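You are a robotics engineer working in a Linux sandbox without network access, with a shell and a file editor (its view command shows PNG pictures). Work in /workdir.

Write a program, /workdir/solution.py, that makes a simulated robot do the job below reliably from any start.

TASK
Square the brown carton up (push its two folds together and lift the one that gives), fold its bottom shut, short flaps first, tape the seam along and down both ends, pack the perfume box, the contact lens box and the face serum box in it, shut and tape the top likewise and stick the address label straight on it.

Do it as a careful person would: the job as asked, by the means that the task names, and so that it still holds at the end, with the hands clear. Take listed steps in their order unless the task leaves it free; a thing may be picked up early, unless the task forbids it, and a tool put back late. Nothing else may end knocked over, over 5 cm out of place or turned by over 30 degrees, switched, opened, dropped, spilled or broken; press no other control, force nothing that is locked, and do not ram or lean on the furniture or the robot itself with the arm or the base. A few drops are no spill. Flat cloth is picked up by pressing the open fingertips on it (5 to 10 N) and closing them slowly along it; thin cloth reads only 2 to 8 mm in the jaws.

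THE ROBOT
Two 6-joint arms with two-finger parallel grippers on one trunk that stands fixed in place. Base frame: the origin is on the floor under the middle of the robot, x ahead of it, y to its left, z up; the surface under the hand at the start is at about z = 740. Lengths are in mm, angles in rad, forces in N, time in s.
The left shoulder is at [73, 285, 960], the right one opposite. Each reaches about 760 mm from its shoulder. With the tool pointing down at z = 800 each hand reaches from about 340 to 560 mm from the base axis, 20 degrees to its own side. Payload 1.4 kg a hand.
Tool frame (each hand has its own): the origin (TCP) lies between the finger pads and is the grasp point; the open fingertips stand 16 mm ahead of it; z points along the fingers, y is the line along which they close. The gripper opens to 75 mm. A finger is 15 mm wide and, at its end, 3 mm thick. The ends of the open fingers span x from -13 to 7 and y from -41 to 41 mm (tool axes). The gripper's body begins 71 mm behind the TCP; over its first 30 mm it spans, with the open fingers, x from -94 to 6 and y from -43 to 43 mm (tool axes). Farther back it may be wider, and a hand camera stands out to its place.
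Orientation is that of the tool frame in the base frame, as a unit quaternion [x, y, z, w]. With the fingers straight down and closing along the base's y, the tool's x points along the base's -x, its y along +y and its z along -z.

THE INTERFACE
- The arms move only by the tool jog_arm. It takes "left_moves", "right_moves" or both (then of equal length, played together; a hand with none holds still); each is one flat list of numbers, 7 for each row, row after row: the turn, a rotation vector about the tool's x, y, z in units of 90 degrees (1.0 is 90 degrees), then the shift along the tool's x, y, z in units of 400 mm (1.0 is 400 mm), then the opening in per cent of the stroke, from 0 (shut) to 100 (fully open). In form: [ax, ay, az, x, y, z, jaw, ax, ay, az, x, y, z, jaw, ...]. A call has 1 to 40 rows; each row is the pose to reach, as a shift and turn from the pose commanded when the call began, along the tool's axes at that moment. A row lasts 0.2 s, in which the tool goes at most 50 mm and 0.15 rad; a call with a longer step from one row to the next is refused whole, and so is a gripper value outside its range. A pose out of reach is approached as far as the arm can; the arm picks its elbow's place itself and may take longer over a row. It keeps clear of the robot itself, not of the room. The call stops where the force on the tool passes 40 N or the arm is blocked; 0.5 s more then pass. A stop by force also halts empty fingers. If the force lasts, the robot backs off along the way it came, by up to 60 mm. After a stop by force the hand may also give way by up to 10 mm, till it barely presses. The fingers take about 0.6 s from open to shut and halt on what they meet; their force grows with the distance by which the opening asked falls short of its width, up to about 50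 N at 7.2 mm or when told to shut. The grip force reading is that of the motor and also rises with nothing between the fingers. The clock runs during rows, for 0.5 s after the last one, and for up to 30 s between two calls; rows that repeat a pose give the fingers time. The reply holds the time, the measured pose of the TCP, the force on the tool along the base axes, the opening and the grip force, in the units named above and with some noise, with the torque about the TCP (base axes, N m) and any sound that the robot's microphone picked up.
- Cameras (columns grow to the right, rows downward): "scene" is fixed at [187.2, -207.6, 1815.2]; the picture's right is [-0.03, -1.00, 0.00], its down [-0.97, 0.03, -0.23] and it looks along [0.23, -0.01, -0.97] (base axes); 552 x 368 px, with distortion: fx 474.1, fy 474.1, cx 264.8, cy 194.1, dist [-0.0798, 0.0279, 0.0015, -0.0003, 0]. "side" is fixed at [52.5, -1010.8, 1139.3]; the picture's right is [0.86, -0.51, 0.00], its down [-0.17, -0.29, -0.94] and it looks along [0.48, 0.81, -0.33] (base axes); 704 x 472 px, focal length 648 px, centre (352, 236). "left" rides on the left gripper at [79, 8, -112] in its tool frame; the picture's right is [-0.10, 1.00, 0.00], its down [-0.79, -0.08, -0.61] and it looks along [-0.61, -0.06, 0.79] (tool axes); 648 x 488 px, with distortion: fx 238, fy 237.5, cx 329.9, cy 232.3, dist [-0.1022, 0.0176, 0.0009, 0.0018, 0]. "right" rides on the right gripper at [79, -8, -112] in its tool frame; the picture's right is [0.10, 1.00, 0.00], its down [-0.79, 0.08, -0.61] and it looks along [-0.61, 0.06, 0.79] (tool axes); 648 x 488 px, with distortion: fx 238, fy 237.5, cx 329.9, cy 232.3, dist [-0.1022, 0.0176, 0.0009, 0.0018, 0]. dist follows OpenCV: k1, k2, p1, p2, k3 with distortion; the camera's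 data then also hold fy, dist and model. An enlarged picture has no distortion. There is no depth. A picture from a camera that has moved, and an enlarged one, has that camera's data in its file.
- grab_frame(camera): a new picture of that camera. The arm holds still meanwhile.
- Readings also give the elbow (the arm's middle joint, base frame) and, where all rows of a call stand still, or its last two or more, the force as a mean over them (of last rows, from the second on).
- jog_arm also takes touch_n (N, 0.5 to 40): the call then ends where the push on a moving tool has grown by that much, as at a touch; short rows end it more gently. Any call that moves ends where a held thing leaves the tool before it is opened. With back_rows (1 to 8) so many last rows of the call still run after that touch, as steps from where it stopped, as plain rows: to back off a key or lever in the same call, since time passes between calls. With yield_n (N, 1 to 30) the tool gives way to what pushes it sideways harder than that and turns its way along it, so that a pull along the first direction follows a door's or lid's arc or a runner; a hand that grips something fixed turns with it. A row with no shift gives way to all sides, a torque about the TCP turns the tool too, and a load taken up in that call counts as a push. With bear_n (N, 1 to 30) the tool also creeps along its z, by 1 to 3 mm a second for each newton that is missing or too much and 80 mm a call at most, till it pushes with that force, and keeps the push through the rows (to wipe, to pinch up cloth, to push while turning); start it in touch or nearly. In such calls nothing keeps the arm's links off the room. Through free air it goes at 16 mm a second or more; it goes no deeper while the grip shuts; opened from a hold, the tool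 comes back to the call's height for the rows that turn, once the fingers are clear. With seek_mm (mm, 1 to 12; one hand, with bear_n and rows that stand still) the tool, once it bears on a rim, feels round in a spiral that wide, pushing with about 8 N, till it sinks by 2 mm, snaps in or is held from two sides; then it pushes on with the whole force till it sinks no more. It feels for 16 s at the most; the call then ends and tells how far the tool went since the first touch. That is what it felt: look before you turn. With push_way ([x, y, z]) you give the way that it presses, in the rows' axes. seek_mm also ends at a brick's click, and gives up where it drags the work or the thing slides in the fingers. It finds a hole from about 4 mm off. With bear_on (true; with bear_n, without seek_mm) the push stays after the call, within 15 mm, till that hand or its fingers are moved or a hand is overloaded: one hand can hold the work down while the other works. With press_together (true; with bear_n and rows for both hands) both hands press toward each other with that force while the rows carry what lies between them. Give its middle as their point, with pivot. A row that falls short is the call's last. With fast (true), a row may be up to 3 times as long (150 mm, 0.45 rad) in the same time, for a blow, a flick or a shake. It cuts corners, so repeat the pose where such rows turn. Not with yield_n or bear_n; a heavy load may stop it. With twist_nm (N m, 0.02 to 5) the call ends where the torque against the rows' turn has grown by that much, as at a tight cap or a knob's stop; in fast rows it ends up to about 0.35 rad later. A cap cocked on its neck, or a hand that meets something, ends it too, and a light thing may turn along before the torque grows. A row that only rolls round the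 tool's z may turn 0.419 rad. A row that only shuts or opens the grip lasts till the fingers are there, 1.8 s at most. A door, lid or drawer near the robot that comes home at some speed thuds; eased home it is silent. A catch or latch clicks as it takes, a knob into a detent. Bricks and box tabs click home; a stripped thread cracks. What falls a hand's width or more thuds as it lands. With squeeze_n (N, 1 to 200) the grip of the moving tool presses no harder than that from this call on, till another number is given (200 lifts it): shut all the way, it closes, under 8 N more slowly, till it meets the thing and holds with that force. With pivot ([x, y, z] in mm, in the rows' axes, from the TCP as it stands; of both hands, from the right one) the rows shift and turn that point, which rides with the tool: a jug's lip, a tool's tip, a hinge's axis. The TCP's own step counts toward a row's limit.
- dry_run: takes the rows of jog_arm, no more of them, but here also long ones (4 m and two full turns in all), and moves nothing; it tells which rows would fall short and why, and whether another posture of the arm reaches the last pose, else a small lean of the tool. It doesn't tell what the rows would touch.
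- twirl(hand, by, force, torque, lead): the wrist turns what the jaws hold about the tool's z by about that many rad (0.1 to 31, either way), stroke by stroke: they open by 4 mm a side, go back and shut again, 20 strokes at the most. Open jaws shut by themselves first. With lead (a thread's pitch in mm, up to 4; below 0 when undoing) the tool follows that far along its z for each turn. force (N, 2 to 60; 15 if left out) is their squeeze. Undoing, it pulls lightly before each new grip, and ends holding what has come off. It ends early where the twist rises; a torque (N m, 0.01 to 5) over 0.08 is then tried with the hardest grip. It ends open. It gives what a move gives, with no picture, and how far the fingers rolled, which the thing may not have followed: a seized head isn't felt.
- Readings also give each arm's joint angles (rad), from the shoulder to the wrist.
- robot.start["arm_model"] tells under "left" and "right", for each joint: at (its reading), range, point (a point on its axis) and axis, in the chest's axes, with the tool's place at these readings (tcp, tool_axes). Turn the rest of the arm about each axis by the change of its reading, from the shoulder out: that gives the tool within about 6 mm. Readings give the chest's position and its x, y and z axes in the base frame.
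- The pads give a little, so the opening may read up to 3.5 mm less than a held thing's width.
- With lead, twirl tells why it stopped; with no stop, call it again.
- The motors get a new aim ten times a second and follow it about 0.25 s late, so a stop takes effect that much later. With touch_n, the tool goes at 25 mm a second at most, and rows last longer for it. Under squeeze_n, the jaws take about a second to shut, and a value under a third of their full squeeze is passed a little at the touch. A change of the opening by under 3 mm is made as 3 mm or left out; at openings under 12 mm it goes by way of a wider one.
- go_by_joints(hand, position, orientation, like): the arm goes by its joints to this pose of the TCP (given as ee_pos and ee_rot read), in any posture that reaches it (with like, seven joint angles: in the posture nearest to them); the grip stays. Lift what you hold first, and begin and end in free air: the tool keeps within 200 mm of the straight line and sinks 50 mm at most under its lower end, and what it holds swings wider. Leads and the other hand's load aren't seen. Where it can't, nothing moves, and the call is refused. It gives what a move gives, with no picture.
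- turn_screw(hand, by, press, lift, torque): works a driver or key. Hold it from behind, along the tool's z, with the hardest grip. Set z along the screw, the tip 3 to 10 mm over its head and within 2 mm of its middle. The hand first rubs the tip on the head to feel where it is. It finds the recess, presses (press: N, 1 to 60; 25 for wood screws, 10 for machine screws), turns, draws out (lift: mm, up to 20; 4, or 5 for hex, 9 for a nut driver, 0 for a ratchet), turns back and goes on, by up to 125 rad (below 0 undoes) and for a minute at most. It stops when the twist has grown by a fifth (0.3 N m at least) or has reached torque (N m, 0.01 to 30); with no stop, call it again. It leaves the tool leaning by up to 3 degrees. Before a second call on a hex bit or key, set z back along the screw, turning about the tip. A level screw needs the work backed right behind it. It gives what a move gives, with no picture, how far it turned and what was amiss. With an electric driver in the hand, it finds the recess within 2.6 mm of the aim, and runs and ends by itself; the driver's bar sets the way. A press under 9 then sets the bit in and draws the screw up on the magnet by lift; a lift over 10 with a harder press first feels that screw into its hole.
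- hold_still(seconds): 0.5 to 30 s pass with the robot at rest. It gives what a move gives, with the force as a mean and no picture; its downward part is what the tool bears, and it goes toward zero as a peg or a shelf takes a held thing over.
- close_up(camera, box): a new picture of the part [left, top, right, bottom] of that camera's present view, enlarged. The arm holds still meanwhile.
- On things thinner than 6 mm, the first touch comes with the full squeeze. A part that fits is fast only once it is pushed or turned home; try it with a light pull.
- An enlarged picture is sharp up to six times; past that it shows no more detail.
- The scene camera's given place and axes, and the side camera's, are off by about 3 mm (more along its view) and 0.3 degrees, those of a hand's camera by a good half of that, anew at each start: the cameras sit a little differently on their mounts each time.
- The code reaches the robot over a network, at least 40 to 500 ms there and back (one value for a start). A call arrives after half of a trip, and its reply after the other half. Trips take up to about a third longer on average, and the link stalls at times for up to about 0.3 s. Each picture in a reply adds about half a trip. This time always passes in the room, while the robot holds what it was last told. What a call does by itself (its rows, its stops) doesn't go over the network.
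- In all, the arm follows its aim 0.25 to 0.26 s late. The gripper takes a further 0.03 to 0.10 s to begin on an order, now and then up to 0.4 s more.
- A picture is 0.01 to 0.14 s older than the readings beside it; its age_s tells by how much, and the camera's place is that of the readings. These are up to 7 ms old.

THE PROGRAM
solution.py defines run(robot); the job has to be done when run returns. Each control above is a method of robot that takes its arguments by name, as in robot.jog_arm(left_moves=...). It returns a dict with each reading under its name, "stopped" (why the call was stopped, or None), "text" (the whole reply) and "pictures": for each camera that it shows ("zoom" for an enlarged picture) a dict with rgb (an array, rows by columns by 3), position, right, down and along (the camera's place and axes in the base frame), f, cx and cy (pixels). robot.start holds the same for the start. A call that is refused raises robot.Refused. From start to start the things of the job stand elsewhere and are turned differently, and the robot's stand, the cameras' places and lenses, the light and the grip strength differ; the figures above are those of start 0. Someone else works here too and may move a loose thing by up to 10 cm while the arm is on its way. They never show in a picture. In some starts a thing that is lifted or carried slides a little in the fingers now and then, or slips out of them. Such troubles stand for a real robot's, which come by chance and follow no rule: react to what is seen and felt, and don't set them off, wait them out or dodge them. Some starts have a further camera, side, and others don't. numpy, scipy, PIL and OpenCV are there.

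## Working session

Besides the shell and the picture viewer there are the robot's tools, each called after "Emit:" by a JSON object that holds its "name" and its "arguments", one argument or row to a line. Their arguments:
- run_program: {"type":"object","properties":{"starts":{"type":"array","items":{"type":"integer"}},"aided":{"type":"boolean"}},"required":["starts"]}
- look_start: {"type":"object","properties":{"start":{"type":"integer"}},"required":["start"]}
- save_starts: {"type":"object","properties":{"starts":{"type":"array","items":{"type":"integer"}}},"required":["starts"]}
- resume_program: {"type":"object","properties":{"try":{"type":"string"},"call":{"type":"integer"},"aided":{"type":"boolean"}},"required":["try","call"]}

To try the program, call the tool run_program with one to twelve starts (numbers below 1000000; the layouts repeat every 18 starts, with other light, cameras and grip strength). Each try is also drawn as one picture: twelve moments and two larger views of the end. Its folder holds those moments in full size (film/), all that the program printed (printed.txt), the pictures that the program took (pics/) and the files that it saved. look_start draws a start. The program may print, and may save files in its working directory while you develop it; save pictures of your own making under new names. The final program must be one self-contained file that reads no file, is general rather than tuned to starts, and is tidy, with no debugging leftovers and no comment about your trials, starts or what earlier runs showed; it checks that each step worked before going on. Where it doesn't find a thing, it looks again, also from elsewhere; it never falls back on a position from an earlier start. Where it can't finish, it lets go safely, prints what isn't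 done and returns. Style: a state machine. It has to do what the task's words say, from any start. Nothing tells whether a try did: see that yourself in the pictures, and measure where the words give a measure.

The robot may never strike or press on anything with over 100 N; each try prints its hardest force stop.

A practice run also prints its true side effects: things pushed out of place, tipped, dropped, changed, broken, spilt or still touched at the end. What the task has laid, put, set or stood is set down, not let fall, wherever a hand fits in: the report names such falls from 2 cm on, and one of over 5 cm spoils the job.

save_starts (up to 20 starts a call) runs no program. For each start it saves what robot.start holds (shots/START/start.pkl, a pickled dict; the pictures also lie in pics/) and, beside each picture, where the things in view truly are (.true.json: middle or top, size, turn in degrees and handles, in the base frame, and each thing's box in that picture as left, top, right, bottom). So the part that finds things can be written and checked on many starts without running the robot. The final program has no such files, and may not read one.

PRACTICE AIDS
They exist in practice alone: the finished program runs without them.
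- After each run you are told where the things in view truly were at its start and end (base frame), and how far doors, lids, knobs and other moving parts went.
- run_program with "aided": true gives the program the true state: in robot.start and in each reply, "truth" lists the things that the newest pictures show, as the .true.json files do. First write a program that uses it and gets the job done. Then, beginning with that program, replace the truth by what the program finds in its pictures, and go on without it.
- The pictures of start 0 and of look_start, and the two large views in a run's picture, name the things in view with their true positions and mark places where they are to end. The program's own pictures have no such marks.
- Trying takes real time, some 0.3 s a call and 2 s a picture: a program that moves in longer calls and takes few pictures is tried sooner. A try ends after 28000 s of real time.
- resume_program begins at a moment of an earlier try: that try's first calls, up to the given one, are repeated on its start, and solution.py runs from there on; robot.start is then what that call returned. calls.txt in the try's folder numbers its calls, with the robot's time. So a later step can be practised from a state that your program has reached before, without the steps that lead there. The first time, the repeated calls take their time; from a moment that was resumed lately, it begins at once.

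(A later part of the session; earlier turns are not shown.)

```bash
cd /workdir && cat /tmp/mcout.txt; cmp solution.py final_d.py && echo same; python3 verify.py 113_; ls runs | tail -14
```

```text
23 L5 1294s someone gun [ 609.6 -575.3] | need carry the carton -1 | need fold a long flap -1
29 L11 1232s need fold a long flap -2
36 L0 1333s someone gun [ 390.8 -645.5] | need take the carton by a flap -1
41 L5 1287s need fold a long flap -1
same
112_start9004
112_start9010
113_start9012
113_start9013
113_start9014
113_start9015
113_start9016
113_start9017
113_start9018
113_start9019
113_start9020
113_start9021
113_start9022
113_start9023
```

```bash
cd /workdir && cat verify.py; cat seq.py; ls -la /tmp/a.png /tmp/b.png
```

```text
"""tiles, for each try of a batch: seam and both tails of the bottom and of the top (last strip each), the last look inside, and the label"""
import glob,json,sys,cv2,numpy as np
W,H=200,150
def row(d):
    fs=[f[:-5] for f in sorted(glob.glob(d+'/pics/*.json'),key=lambda f:int(f.split('/')[-1].split('_')[0])) if '.true' not in f]
    D=[json.load(open(f+'.json')) for f in fs];cam=[f.split('_')[-1] for f in fs]
    checks=[];taped=False;inside=None
    for i,c in enumerate(cam):
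        if c=='right' and D[i]['along'][2]>0.05: taped=True
        if taped and c=='left' and i+1<len(cam) and cam[i+1]=='right' and cam[i-1]=='zoom' and D[i]['along'][2]>-0.9:
            checks.append(i);taped=False
    looks=[i for i,c in enumerate(cam) if c=='left' and checks and checks[0]<i<checks[-1] and D[i]['along'][2]<-0.8]
    def im(i,crop=1.0):
        if i is None: return np.zeros((H,W,3),np.uint8)
        p=cv2.imread(fs[i]+'.png');h,w=p.shape[:2];a,b=int(w*(1-crop)/2),int(h*(1-crop)/2)
        return cv2.resize(p[b:h-b,a:w-a],(W,H),interpolation=cv2.INTER_AREA)
    last=looks[-1] if looks else None
    bottom=[i for i in checks if last and i<last][-1:] or checks[:1];top=[i for i in checks if last and i>last][-1:]
    label=[i for i,c in enumerate(cam) if c=='zoom' and cam[i-1]=='zoom' and D[i]['f']>1.4*D[i-1]['f'] and checks and i>checks[-1]][-1:]
    t=[]
    for group in (bottom,top):
        t+=[im(group[0]-1,.6),im(group[0],.6),im(group[0]+1,.6)] if group else [im(None)]*3
        if group is bottom: t.append(im(last,.8))
    t.append(im(label[0] if label else None,.9))
    r=np.hstack(t);cv2.putText(r,d.split('start')[-1]+f' x{len(checks)}',(3,H-6),0,.55,(0,255,255),2);return r
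ds=[d for run in sys.argv[1:] for d in sorted(glob.glob(f'runs/{run}*'))]
rows=[row(d) for d in ds]
for k,name in enumerate('ab'):
    if rows[6*k:6*k+6]: cv2.imwrite(f'/tmp/{name}.png',np.vstack(rows[6*k:6*k+6]))
cv2.imwrite('/tmp/c.png',np.vstack([np.hstack([cv2.resize(r[:,-W:],(W*4//3,H*4//3)) for r in (rows+rows[:1]*12)[k:k+6]]) for k in (0,6)]))
import sys,glob,cv2,numpy as np
run=sys.argv[1];a,b=int(sys.argv[2]),int(sys.argv[3])
calls=[l.split() for l in open(run+'/calls.txt') if l[0].isdigit()]
fs=[f for f in sorted(glob.glob(run+'/pics/*.png'),key=lambda f:int(f.split('/')[-1].split('_')[0])) if not f.split('/')[-1].startswith('000')]
pc=[c for c in calls if c[-1] in('grab_frame','close_up')]
print(len(fs),len(pc))
ims=[]
for c,f in zip(pc,fs):
    if a<=int(c[0])<=b and (len(sys.argv)<5 or any(k in f for k in sys.argv[4].split(','))):
        i=cv2.resize(cv2.imread(f),(320,240));cv2.putText(i,f'{c[0]} t{float(c[1]):.0f}',(4,20),0,.6,(0,255,255),2);ims.append(i)
ims=ims[:30];ims+=[ims[0]*0]*(-len(ims)%5)
cv2.imwrite('/tmp/a.png',np.vstack([np.hstack(ims[i:i+5]) for i in range(0,len(ims),5)]))
-rw-r--r-- 1 agent agent 2022122 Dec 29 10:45 /tmp/a.png
-rw-r--r-- 1 agent agent 1843603 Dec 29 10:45 /tmp/b.png
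```

View /tmp/a.png

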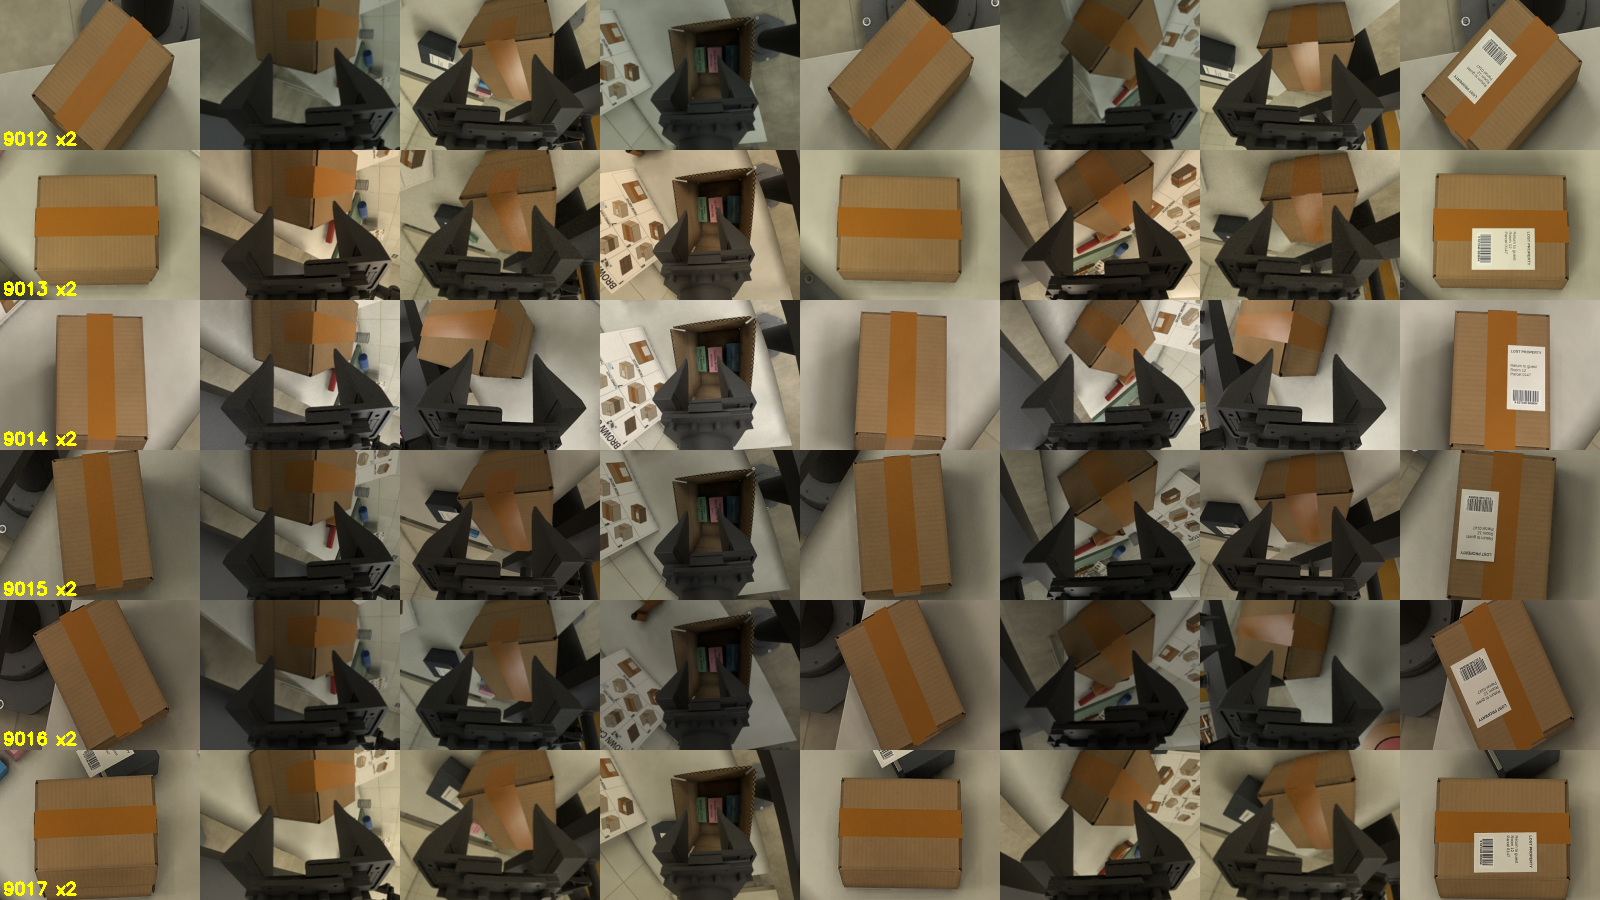

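View /tmp/b.png

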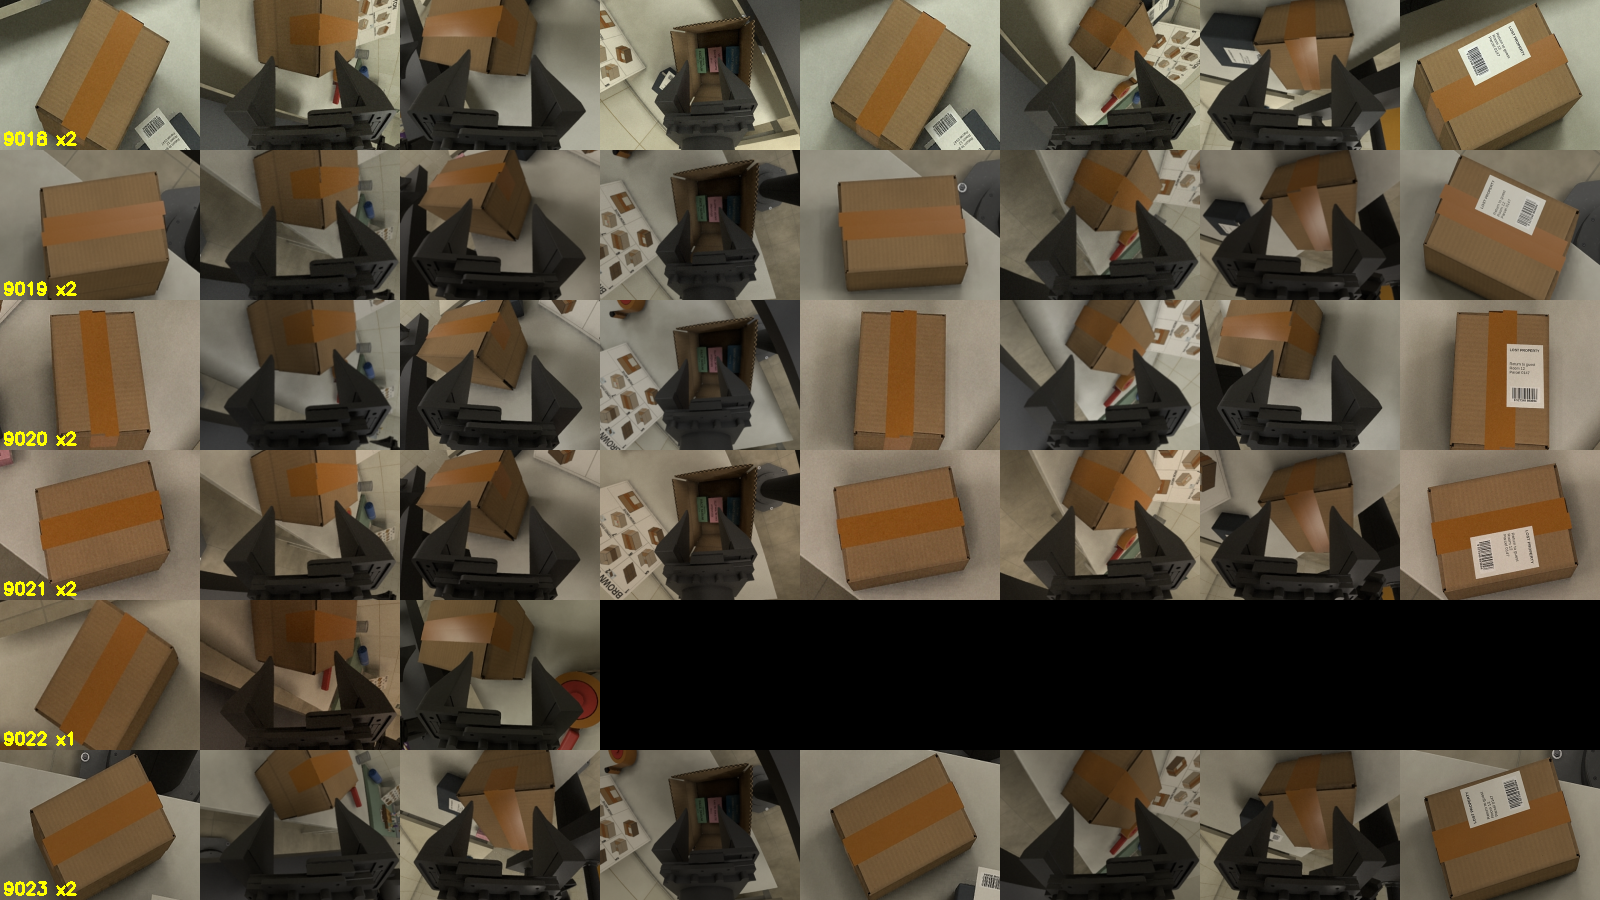

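```bash
cd /workdir && cat mc.sh; cat runs/113_start9022/printed.txt; tail -n 75 runs/113_start9022/calls.txt | head -n 5; wc -l runs/113_start9022/calls.txt; cat dev/pack.py
```

```text
#!/bin/bash
cd /workdir; OMP_NUM_THREADS=1 python3 dev/fake.py "$@" > /tmp/mc.txt 2>&1; cat /tmp/mc.txt
square: neither fold gave
pack: the perfume box isn't where it was
pack: the perfume box isn't where it was
pack: the perfume box isn't where it was
pack: the perfume box isn't where it was
pack: the perfume box isn't where it was
pack: the perfume box isn't where it was
pack: the perfume box isn't where it was
pack: I didn't manage to pack the perfume box
Not done: packing the perfume box, taping the top, the label, putting the tape gun back.
912 1668.0 s jog_arm
913 1669.0 s jog_arm
914 1670.2 s jog_arm
915 1671.3 s jog_arm
916 1672.5 s jog_arm
986 runs/113_start9022/calls.txt

# ---------------------------------------------------------------- the goods

FLOOR, OFF_MIDDLE, PACKING_PITCH, BOX_SQUEEZE = TABLE + 2 * BOARD, 30.0, 20.0, 18
OVER_CARTON = TABLE + 225
# Grips on a box, as (pitch, distance from its middle, end toward the camera, roll).
PACKING_GRIP = [(PACKING_PITCH, OFF_MIDDLE, end, 0) for end in (1, -1)]
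LEVEL_GRIP, ROLLED_GRIP = (choices((10, 20, -5, -20, 35, -35), (0, OFF_MIDDLE, -OFF_MIDDLE), (1, -1), rolls) for rolls in ((0,), (9, -9)))
TIPPING_GRIP = [(-end * pitch, end * OFF_MIDDLE, end, roll) for roll, pitch, end in choices((0, 12, -12), (40, 30, 50, 20), (1, -1))]
# For each box in turn: where it goes in across the carton, and where the fingers then begin to sweep it aside.
LANES, MIDDLE_LANE = ((12, -16), (-12, 20), (1, None)), 5.0


def over(axis, point, pitch, roll=0.0):
    """The tool over a point, its camera toward a level axis and its top leaning away from that by pitch."""
    return pose(rot(axis, roll * DEG + 1e-9) @ rot(np.cross(Z, axis), -pitch * DEG + 1e-9) @ frame(-Z, axis), point)


def grip_height(half):
    return max(2 * half[2] - 8, 22)


def good_posture(arms, places, half, boxes, hand=LEFT, grips=PACKING_GRIP):
    """A grip on a box that lies at each of these places in turn; at(place, height)."""

    def at(option, B, up=0):
        pitch, off, end, roll = option
        return shifted(B @ over(end * X, vec(off * end, 0, grip_height(half) - half[2]), pitch, roll), up * Z)

    stops = [(B, up) for ups in ((0, 70), (23, 46)) for B in places for up in ups]
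    return choose(arms, hand, at, grips, lambda at: [(at(*stop), boxes, []) for stop in stops], 2 * half[1] + 22, 8)


def box_load(grip, half):
    """The balls of a box in the hand, level and drooping from the place of the grip."""
    along = np.linspace(-1, 1, 4) * (half[0] - 18)
    return carried(grip, np.array([(x, 0, -droop * abs(x - grip[0, 3]), 23) for x in along for droop in (0, 0.6)]))


def pick(arms, eyes, hand, name, box, at, boxes):
    """Closes in on a box, keeping it in view, and lifts it. Returns it as it lay."""
    B, half = box
    arms.grip(hand, min(2 * half[1] + 24, STROKE), squeeze_n=200)
    arms.travel(hand, at(B, 70), boxes + [box], keep=15, guarded=False)
    for heights in ((34,), (17, 8, 0), ()):
        view = eyes.look(hand)
        seen, share = fit_good(view, name, (B, half))
        note("good", name, seen[0][:2, 3] - B[:2, 3], seen[1], share, coloured(view, GOODS[name][0], *seen), coloured(view, GOODS[name][0], B, half))
        seen = seen if share > 0.35 else (B, half)
        there = apart(seen[0], B)[0] < 20 and coloured(view, GOODS[name][0], *seen) > (0.7 if heights else 0.25)
        B, half = seen if heights else (B, half)
        if not there or not arms.lower(hand, [at(B, up) for up in heights]):
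            raise Trouble(f"the {name} isn't where it was")
    arms.settle({hand: at(B)}, tries=1)
    arms.grip(hand, 0, squeeze_n=BOX_SQUEEZE)
    note("gripped", arms.gap(hand))
    if abs(arms.gap(hand) - 2 * half[1] + 1) > 6:
        raise Trouble(f"the fingers missed the {name}")
    arms.load[hand] = box_load(inv(B) @ at(B), half)
    arms.move(hand, at(B, 70), speed=70)
    return B, half


def box_balls(B, half):
    return carried(inv(B), np.array([(x * (half[0] - half[1] / 2), 0, 0, half[1]) for x in np.linspace(-1, 1, 5)]))


def push_posture(arms, hand, B, half, far, boxes):
    """Fingertips behind a box that is to be pushed so far along its length; at(distance gone, height)."""
    way = B[:3, 0] * np.sign(far)

    def at(option, gone, up=0):
        return placed(over(way, B[:3, 3], *option)[:3, :3], B[:3, 3] + (gone - half[0]) * way + (12 + up - half[2]) * Z, (5, 0, 16))

    stops = [*product((-20, abs(far)), (0, 70, 35)), (abs(far) / 2, 0)]
    options = choices((10, 25, 0, 40), (0, 12, -12, 25, -25))
    return choose(arms, hand, at, options, lambda at: [(at(*stop), boxes, []) for stop in stops], 14, 8)


def push_box(arms, hand, box, far, boxes):
    at = need(push_posture(arms, hand, *box, far, boxes), "push a box")
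    arms.grip(hand, 14, squeeze_n=200)
    arms.travel(hand, at(-20, 70), boxes + [box], keep=15, guarded=False)
    if arms.lower(hand, [at(-20, up) for up in (35, 20, 8, 0)]):
        arms.move(hand, at(abs(far)), at(abs(far) - 10), speed=40)
    arms.back_off(hand, Z)


def release(arms, hand, opening):
    arms.grip(hand, opening, squeeze_n=200)
    arms.load[hand] = None


def set_aside(arms, hand, at, B, half, boxes):
    """Sets the held box down on the table at B."""
    arms.travel(hand, at(B, 70), boxes, keep=15, guarded=False)
    arms.settle({hand: at(B, 70)}, tries=1)
    arms.lower(hand, [shifted(arms.aim(hand), -down * Z) for down in (40, 60, 70)], 50)
    release(arms, hand, 2 * half[1] + 20)
    arms.back_off(hand, Z)


def in_carton(K, across, z):
    """The left hand in the open carton, so far beyond its middle."""
    point = vec(*K.middle[:2], z) + across * K.far - (OFF_MIDDLE + 3) * K.left
    return over(-K.left, point, PACKING_PITCH, 10 + 0.38 * across)


def packing_spare(arms, K, boxes):
    sides = K.without(*[(BOTTOM, i) for i in range(4)])
    steps = [(in_carton(K, across, z), boxes, sides) for across in (12, -12) for z in (OVER_CARTON, 860, FLOOR + 24)]
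    return score(arms, LEFT, steps, 46, None, 20, -np.inf) - 2


class Packer:
    """The left hand in the open carton; its stops are (across, z), as in in_carton."""

    def __init__(self, arms, K, across, boxes):
        self.arms, self.K, self.across = arms, K, across
        above = in_carton(K, across, OVER_CARTON)
        arms.travel(LEFT, above, boxes + K.panels(), keep=10)
        arms.settle({LEFT: above}, tries=1)
        self.trim = arms.aim(LEFT) @ inv(above)

    def poses(self, stops):
        return [self.trim @ in_carton(self.K, *stop) for stop in stops]

    def go(self, *stops, **options):
        self.arms.move(LEFT, *self.poses(stops), **options)

    def enter(self, height, asides):
        """Goes down to that height, trying some lanes beside its own. Tells whether it got there."""
        lower, lane = partial(self.arms.lower, LEFT), self.across
        if not lower(self.poses((lane, z) for z in np.linspace(OVER_CARTON, height + 60, 8)[1:])):
            self.leave()
            raise Trouble("the hand has met a flap")
        for aside in asides:
            self.go((self.across, height + 60), (lane + aside, height + 60), speed=70)
            self.across = lane + aside
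            if lower(self.poses((self.across, height + up) for up in (45, 35, 25, 16, 8))):
                self.go((self.across, height), speed=70)
                return True
        return False

    def sweep(self):
        """Opens the fingers toward the middle lane, which pushes the boxes to the long walls."""
        self.go((MIDDLE_LANE, FLOOR + 26), speed=30, jaws={LEFT: 40})
        self.arms.grip(LEFT, 56)
        self.arms.grip(LEFT, 48)

    def leave(self):
        self.go((MIDDLE_LANE, OVER_CARTON), speed=100)


def put_in(arms, K, half, lane, boxes, on_top):
    """Sets the held box down in the carton, on top of others only if that is allowed, and sweeps it aside unless it is the last."""
    across, beside = lane
    packer, height = Packer(arms, K, across, boxes), FLOOR + grip_height(half)
    free = packer.enter(height, (0, -7, 7))
    note("in", packer.across - across, free, arms.miss(LEFT, in_carton(K, packer.across, height)), arms.gap(LEFT))
    if free or on_top:
        release(arms, LEFT, 2 * half[1] + 9)
    if free and beside is not None:
        packer.go((packer.across, FLOOR + 58), speed=60)
        arms.grip(LEFT, 0)
        packer.go((beside, FLOOR + 58), (beside, FLOOR + 26), speed=50)
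        packer.sweep()
    packer.leave()
    if not (free or on_top):
        raise Trouble("the boxes in the carton leave no room")


def make_room(arms, K, boxes):
    arms.grip(LEFT, 0, squeeze_n=200)
    packer = Packer(arms, K, MIDDLE_LANE, boxes)
    if packer.enter(FLOOR + 26, (0, -14, 14, -26)):
        packer.sweep()
    packer.leave()


def packed(view, K):
    """The goods that a picture shows in the carton, where it is dark and the walls' light makes them browner."""
    inside = face(pose(frame(Z, K.left), K.middle), -95, 95, -70, 70, -15)
    masks = {name: view.mask(colour, 0.05) | view.mask(0.7 * vec(*colour) + 0.3 * vec(*BROWN_BOARD, 0), 0.05)
             for name, (colour, _) in GOODS.items()}
    note("packed", [shows(view, masks[name], inside)[0] for name in GOODS])
    return [name for name in GOODS if shows(view, masks[name], inside)[0] > 0.03]
```

```bash
cd /workdir && python3 seq.py runs/113_start9022 850 990 left; awk '$1>=850 && $1<=900' runs/113_start9022/calls.txt | tr '\n' ';'; grep -n "def pack" -A62 dev/job.py
```

```text
241 241
850 1565.6 s close_up;851 1570.4 s jog_arm;852 1575.8 s jog_arm;853 1576.1 s close_up;854 1577.5 s jog_arm;855 1578.7 s jog_arm;856 1579.9 s jog_arm;857 1581.1 s jog_arm;858 1582.2 s jog_arm;859 1583.4 s jog_arm;860 1584.6 s jog_arm;861 1585.8 s jog_arm;862 1586.8 s jog_arm;863 1588.0 s jog_arm;864 1588.9 s jog_arm;865 1590.0 s jog_arm;866 1591.0 s jog_arm;867 1592.0 s jog_arm;868 1592.9 s jog_arm;869 1594.1 s jog_arm;870 1595.3 s jog_arm;871 1596.5 s jog_arm;872 1599.7 s jog_arm;873 1605.1 s jog_arm;874 1605.4 s grab_frame;875 1606.1 s close_up;876 1607.7 s jog_arm;877 1611.2 s jog_arm;878 1611.5 s grab_frame;879 1613.3 s jog_arm;880 1613.6 s grab_frame;881 1615.0 s jog_arm;882 1615.9 s jog_arm;883 1617.1 s jog_arm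;884 1619.5 s jog_arm;885 1622.9 s jog_arm;886 1623.2 s close_up;887 1627.4 s jog_arm;888 1632.8 s jog_arm;889 1633.1 s grab_frame;890 1638.7 s jog_arm;891 1639.0 s grab_frame;892 1640.2 s close_up;893 1640.6 s grab_frame;894 1641.3 s close_up;895 1641.8 s close_up;896 1646.6 s jog_arm;897 1652.1 s jog_arm;898 1652.4 s close_up;899 1653.7 s jog_arm;900 1654.9 s jog_arm;531:    def pack(self):
532-        arms = self.arms
533-        name = next((name for name in GOODS if name not in self.inside), None)
534-        self.see(flaps=8)
535-        if name is None:
536-            return self.fold_shorts
537-        failures = self.attempt(f"pack the {name}", 7)
538-        self.bring(PACKING_PLACES, lambda N: packing_spare(arms, N, self.around()))
539-        if failures > 0 and len(self.inside) == 2 or failures > 1 and self.inside:
540-            make_room(arms, self.K, self.around())
541-        self.see_good(name)
542-        B, half = self.goods[name]
543-        posture = good_posture(arms, [B], half, self.everything(name))
544-        if posture.spare < 2 or on_end(B):
545-            self.put_aside(name)
546-            return self.pack
547-        self.take(name, LEFT, posture)
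548-        put_in(arms, self.K, self.goods[name][1], LANES[len(self.inside)], self.around(name), failures > 3)
549-        self.good_held = None
550-        self.look_inside()
551-        return self.pack
552-
553-    def look_inside(self):
554-        """Notes the boxes that the left hand's camera sees in the carton."""
555-        self.arms.grip(LEFT, 48, squeeze_n=200)
556-        self.arms.travel(LEFT, in_carton(self.K, MIDDLE_LANE, OVER_CARTON), self.everything(), keep=10, guarded=False)
557-        for name in packed(self.eyes.look(LEFT), self.K):
558-            if name not in self.inside:
559-                self.inside.append(name)
560-                del self.goods[name]
561-        note("inside", self.inside)
562-
563-    def peel_label(self):
564-        arms = self.arms
565-        failures = self.attempt("peel the label off")
566-        if self.pinch and guess_label(next(self.views())) is None:
567-            print("The label has come away on the fingers.")
568-            arms.grip(self.pinch[0], 0)
569-            self.label_held = self.pinch
570-            return self.stick_label
571-        self.see_label()
572-        L, boxes = self.L, self.around("feeder", "label")
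573-
574-        def spare(hand, N):
575-            return labelling_spare(arms, L, N, hand, boxes)
576-
577-        self.bring(LABEL_PLACES, lambda N: best(HANDS, lambda hand: spare(hand, N))[1])
578-        hand, _ = best(HANDS, lambda hand: spare(hand, self.K), 0)
579-        self.pinch = hand, need(label_posture(arms, L, self.K, hand, boxes), "take the label")
580-        peel(arms, self.eyes, *self.pinch, L, self.everything("label"), (0, 3, -3)[failures % 3])
581-        self.label_held = self.pinch
582-        return self.stick_label
583-
584-    def stick_label(self):
585-        self.attempt("stick the label on", 3)
586-        hand, at = self.label_held
587-        lay_label(self.arms, hand, at, self.K, self.around("label"))
588-        self.label_held = self.pinch = None
589-        self.see()
590-        slant = label_slant(self.eyes.zoom(self.K.middle + HALF[1] * Z, 120), self.K, hand)
591-        note("slant", slant)
592-        if slant is None:
593-            return self.peel_label
```

```bash
cd /workdir && cat dev/things.py | sed -n 1,175p; grep -n "def lower" -A28 dev/moves.py dev/arms.py
```

```text
# ---------------------------------------------------------------- the table, the goods and the label in pictures

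GOODS = {"face serum box": (GREEN, vec(92, 34, 34)), "contact lens box": (BLUE, vec(96, 44, 26)),
         "perfume box": (PINK, vec(88, 46, 36))}
# The label's frame: origin in its middle, x along it away from the end that overhangs its feeder, z up.
LABEL_HALF, LABEL_LEVEL, FEEDER = vec(50, 30), 815.0, (vec(33, 0, -37.5), vec(60, 59, 37.5))


def shows(view, mask, points):
    """The share of the points in view that lie in a mask, and the share that are in view."""
    px = view.project(points)
    px = px[view.inside(px, 1)].round().astype(int)
    if view.hidden is not None:
        px = px[~view.hidden[px[:, 1], px[:, 0]]]
    return mask[px[:, 1], px[:, 0]].sum() / max(len(px), 1), len(px) / len(points)


def face(T, x0, x1, y0, y1, z):
    """Points on a rectangle of a thing."""
    return apply(T, [(x, y, z) for x in np.linspace(x0, x1, 12) for y in np.linspace(y0, y1, 7)])


def bare_table(view):
    return (np.linalg.norm(view.chroma, axis=2) < 0.09) & (view.grey > 0.74)


def first_step(view, points):
    """The first long, straight and sharp step from the table's colour to another one, along rows of points that run outward."""
    px = view.project(points)
    seen = view.inside(px, 2)
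    if view.hidden is not None:
        seen &= view.at(view.hidden.astype(np.uint8), px) == 0
    logs = cv2.blur(np.log(view.at(view.level, px) + 0.02), (1, 5))
    plain = (np.ptp(logs, axis=2) < 0.25) & (logs.mean(2) > -1) & seen
    counted = plain[:, :-9] & plain[:, 2:-7] & seen[:, 9:]
    change = np.linalg.norm(logs[:, 3:] - logs[:, :-3], axis=2)
    sharp = counted & (change[:, 3:-3] > 0.04 + 1.2 * (change[:, :-6] + change[:, 6:]))
    votes = cv2.dilate(sharp.astype(np.uint8), np.ones((1, 3))).sum(0)
    long = votes > np.maximum(0.35 * counted.sum(0), 35)
    return points[0, long.argmax() + 6] if long.any() else None


def table_front(view):
    """The x of the table's front edge."""
    edge = first_step(view, grid(vec(400, -700, TABLE), -3 * X, 4 * Y, 95, 290))
    return edge if edge is None else edge[0]


def table_left(view, front):
    """The y of its left edge, which may lie out of view."""
    edge = first_step(view, grid(vec(front + 10, 260, TABLE), 3 * Y, 4 * X, 130, 100))
    return np.inf if edge is None else edge[1]


def guess_good(view, name):
    """A box's pose and half sizes, roughly."""
    colour, size = GOODS[name]
    mask, (a, b) = view.mask(colour), size[:2] / 2
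    parts = [(mask, oblong(-a, a, -b, b), 1.6), (mask, oblong(-a - 20, a + 20, -b - 20, b + 20), -1.2)]
    B, value = Plan(view, TABLE + size[2] * 0.7, 2.5, (150, -480), (720, 520)).match(parts, np.arange(0, 180, 6) * DEG)
    whole = shows(view, mask, face(B, -a, a, -b, b, size[2]))[1] > 0.95
    return (pose(B[:3, :3], (*B[:2, 3], TABLE + size[2] / 2)), size / 2) if value > 0.3 and whole else None


def on_end(B):
    return B[2, 2] < 0.5


def fit_box(view, name, B, half):
    """A box moved to where its outline fits, and the share of that which was found."""
    edges = box_edges(np.zeros(3), half, apply(inv(B), view.T[:3, 3]), 3.0)
    x, share, _ = fit_edges(view, edges, view.tint(GOODS[name][0]), lambda x: inv(slid(B, x)) @ view.T, (1, 1, 0.02), (24, 12, 6, 4), 0.08)
    return (slid(B, x), half), share


def fit_good(view, name, box):
    """As fit_box; a box that lies may do so on its broad side or on its narrow one."""
    if on_end(box[0]):
        return fit_box(view, name, *box)
    size = GOODS[name][1]
    broad, narrow = (fit_box(view, name, pose(box[0][:3, :3], (*box[0][:2, 3], TABLE + half[2])), half)
                     for half in (size / 2, size[[0, 2, 1]] / 2))
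    return narrow if narrow[1] > broad[1] + 0.1 else broad


def fit_on_end(view, name, near):
    """As fit_box, for a box that stands on its end near a point."""
    colour, size = GOODS[name]
    points = view.on_level(np.argwhere(view.mask(colour))[:, ::-1], TABLE + size[0] / 2)
    points = points[np.linalg.norm(points - near, axis=1) < 110]
    middle = points.mean(0) if len(points) else vec(*near[:2], TABLE + size[0] / 2)
    poses = [pose(rot(Z, yaw * DEG) @ rot(Y, -np.pi / 2), middle) for yaw in range(15, 180, 30)]
    return max((fit_box(view, name, B, size / 2) for B in poses), key=lambda fit: fit[1])


def coloured(view, colour, T, half):
    """The share of a box, as far as it is in view, that the picture shows in a hue; small print on it doesn't count."""
    mask = cv2.morphologyEx((view.tint(colour) > 0.35 * view.grey).astype(np.uint8), cv2.MORPH_CLOSE, np.ones((15, 15)))
    a, b, c = half - 3
    return shows(view, mask, np.vstack([face(T, -a, a, -b, b, z) for z in (-c, 0, c)]))[0]


def guess_label(view):
    """The label on its dark feeder, roughly."""
    dark, white = view.grey < 0.42, (view.grey > 0.6) & (np.linalg.norm(view.chroma, axis=2) < 0.15)
    parts = [(dark, oblong(-22, 88, 36, 54), 0.3), (dark, oblong(-22, 88, -54, -36), 0.3), (dark, oblong(56, 88, -54, 54), 0.3),
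             (white, oblong(-46, 46, -26, 26), 0.5)]
    L, value = Plan(view, LABEL_LEVEL, 3.0, (300, -350), (780, 420)).match(parts, np.arange(-72, 73, 4) * DEG)
    return shifted(L, (LABEL_LEVEL - TABLE) * Z) if value > 1.1 else None


def fit_label(view, L, image, outline):
    """The label's pose from some of its outline, and the share of that which was found. A hand's camera tells its height too."""
    def moved(x):
        return shifted(slid(L, x), x[3:].sum() * Z)

    points, along = edge_points([(*corner, 0) for corner in outline], 2.5)
    x, share, _ = fit_edges(view, (points, along, np.cross(along, Z)), image, lambda x: inv(moved(x)) @ view.T,
                            (1, 1, 0.02) if view.mount is None else (1, 1, 0.02, 1), (16, 8, 4), 0.15)
    return moved(x), share


def fit_fed_label(view, L):
    """As fit_label, from the edges that stand out against the feeder."""
    a, b = LABEL_HALF
    solid = cv2.morphologyEx(view.grey, cv2.MORPH_CLOSE, np.ones((7, 7), np.uint8))
    return fit_label(view, L, solid, ((-15, -b), (a, -b), (a, b), (-15, b)))


def feeder_box(L):
    return L @ pose(np.eye(3), FEEDER[0]), FEEDER[1]
dev/arms.py:176:    def lower(self, hand, poses, speed=70.0):
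dev/arms.py-177-        """Takes the hand down pose by pose. Tells whether it got there, or has come to bear on something and gone no farther."""
dev/arms.py-178-        free = self.miss(hand)[2]
dev/arms.py-179-        for T in poses:
dev/arms.py-180-            self.move(hand, T, speed=speed)
dev/arms.py-181-            if self.miss(hand)[2] > free + 6:
dev/arms.py-182-                return False
dev/arms.py-183-        return True
dev/arms.py-184-
dev/arms.py-185-    def back_off(self, hand, way=None):
dev/arms.py-186-        """Draws the hand back from where it stands, as far as it can: along its fingers unless a way is given, else upward."""
dev/arms.py-187-        T = self.at(hand)
dev/arms.py-188-        room = min(self.own_room(hand, T, self.balls(hand, T)), 10) - 1
dev/arms.py-189-
dev/arms.py-190-        def free(P):
dev/arms.py-191-            return self.solve(hand, P)[1] > 0.01 and self.own_room(hand, P, self.balls(hand, P)) > room
dev/arms.py-192-
dev/arms.py-193-        ways = (-T[:3, 2] if way is None else way, unit(Z - T[:3, 2]), Z)
dev/arms.py-194-        stops = max((list(takewhile(free, [shifted(T, d * w) for d in (0, 15, 30, 45, 60)])) for w in ways), key=len)
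dev/arms.py-195-        if apart(T, self.park[hand])[0] > 60:
dev/arms.py-196-            with suppress(Trouble):
dev/arms.py-197-                self.move(hand, self.aim(hand), *stops, speed=60)
dev/arms.py-198-
dev/arms.py-199-    def grip(self, hand, opening, **options):
dev/arms.py-200-        """Opens or shuts the fingers to so many mm."""
dev/arms.py-201-        self.play({hand: [self.aim(hand)]}, {hand: float(np.clip(opening / STROKE * 100, 0, 100))}, **options)
dev/arms.py-202-
dev/arms.py-203-    def settle(self, goals, within=0.6, tries=3):
dev/arms.py-204-        """Trims the aims till the hands are read at their goals."""
--
dev/arms.py:299:    def lowered(self, hand, way, boxes):
dev/arms.py-300-        """The same way, but as low over the table as there is room."""
dev/arms.py-301-        others = self.balls(OTHER[hand])
dev/arms.py-302-
dev/arms.py-303-        def free(T):
dev/arms.py-304-            return self.solve(hand, T)[1] > 0.1 and self.room(hand, T, boxes, others) > 30
dev/arms.py-305-
dev/arms.py-306-        depths = vec(0, *[15 * len(list(takewhile(free, [shifted(T, -d * Z) for d in range(15, 181, 15)]))) for T in way[1:-1]], 0)
dev/arms.py-307-        steps = np.arange(len(depths))
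dev/arms.py-308-        return [shifted(T, -np.min(depths + 12 * np.abs(steps - n)) * Z) for n, T in enumerate(way)]
dev/arms.py-309-
dev/arms.py-310-    def travel(self, hand, goal, boxes, keep=20.0, guarded=True, low=False):
dev/arms.py-311-        """Takes the hand to a pose, and lets the guard see whether the work is still where it was."""
dev/arms.py-312-        self.regain(hand)
dev/arms.py-313-        way = self.route(hand, goal, boxes, keep)
dev/arms.py-314-        self.follow({hand: self.lowered(hand, way, boxes) if low else way}, 220, 0.65)
dev/arms.py-315-        self.regain(hand)
dev/arms.py-316-        if guarded and self.guard:
dev/arms.py-317-            self.guard()
```

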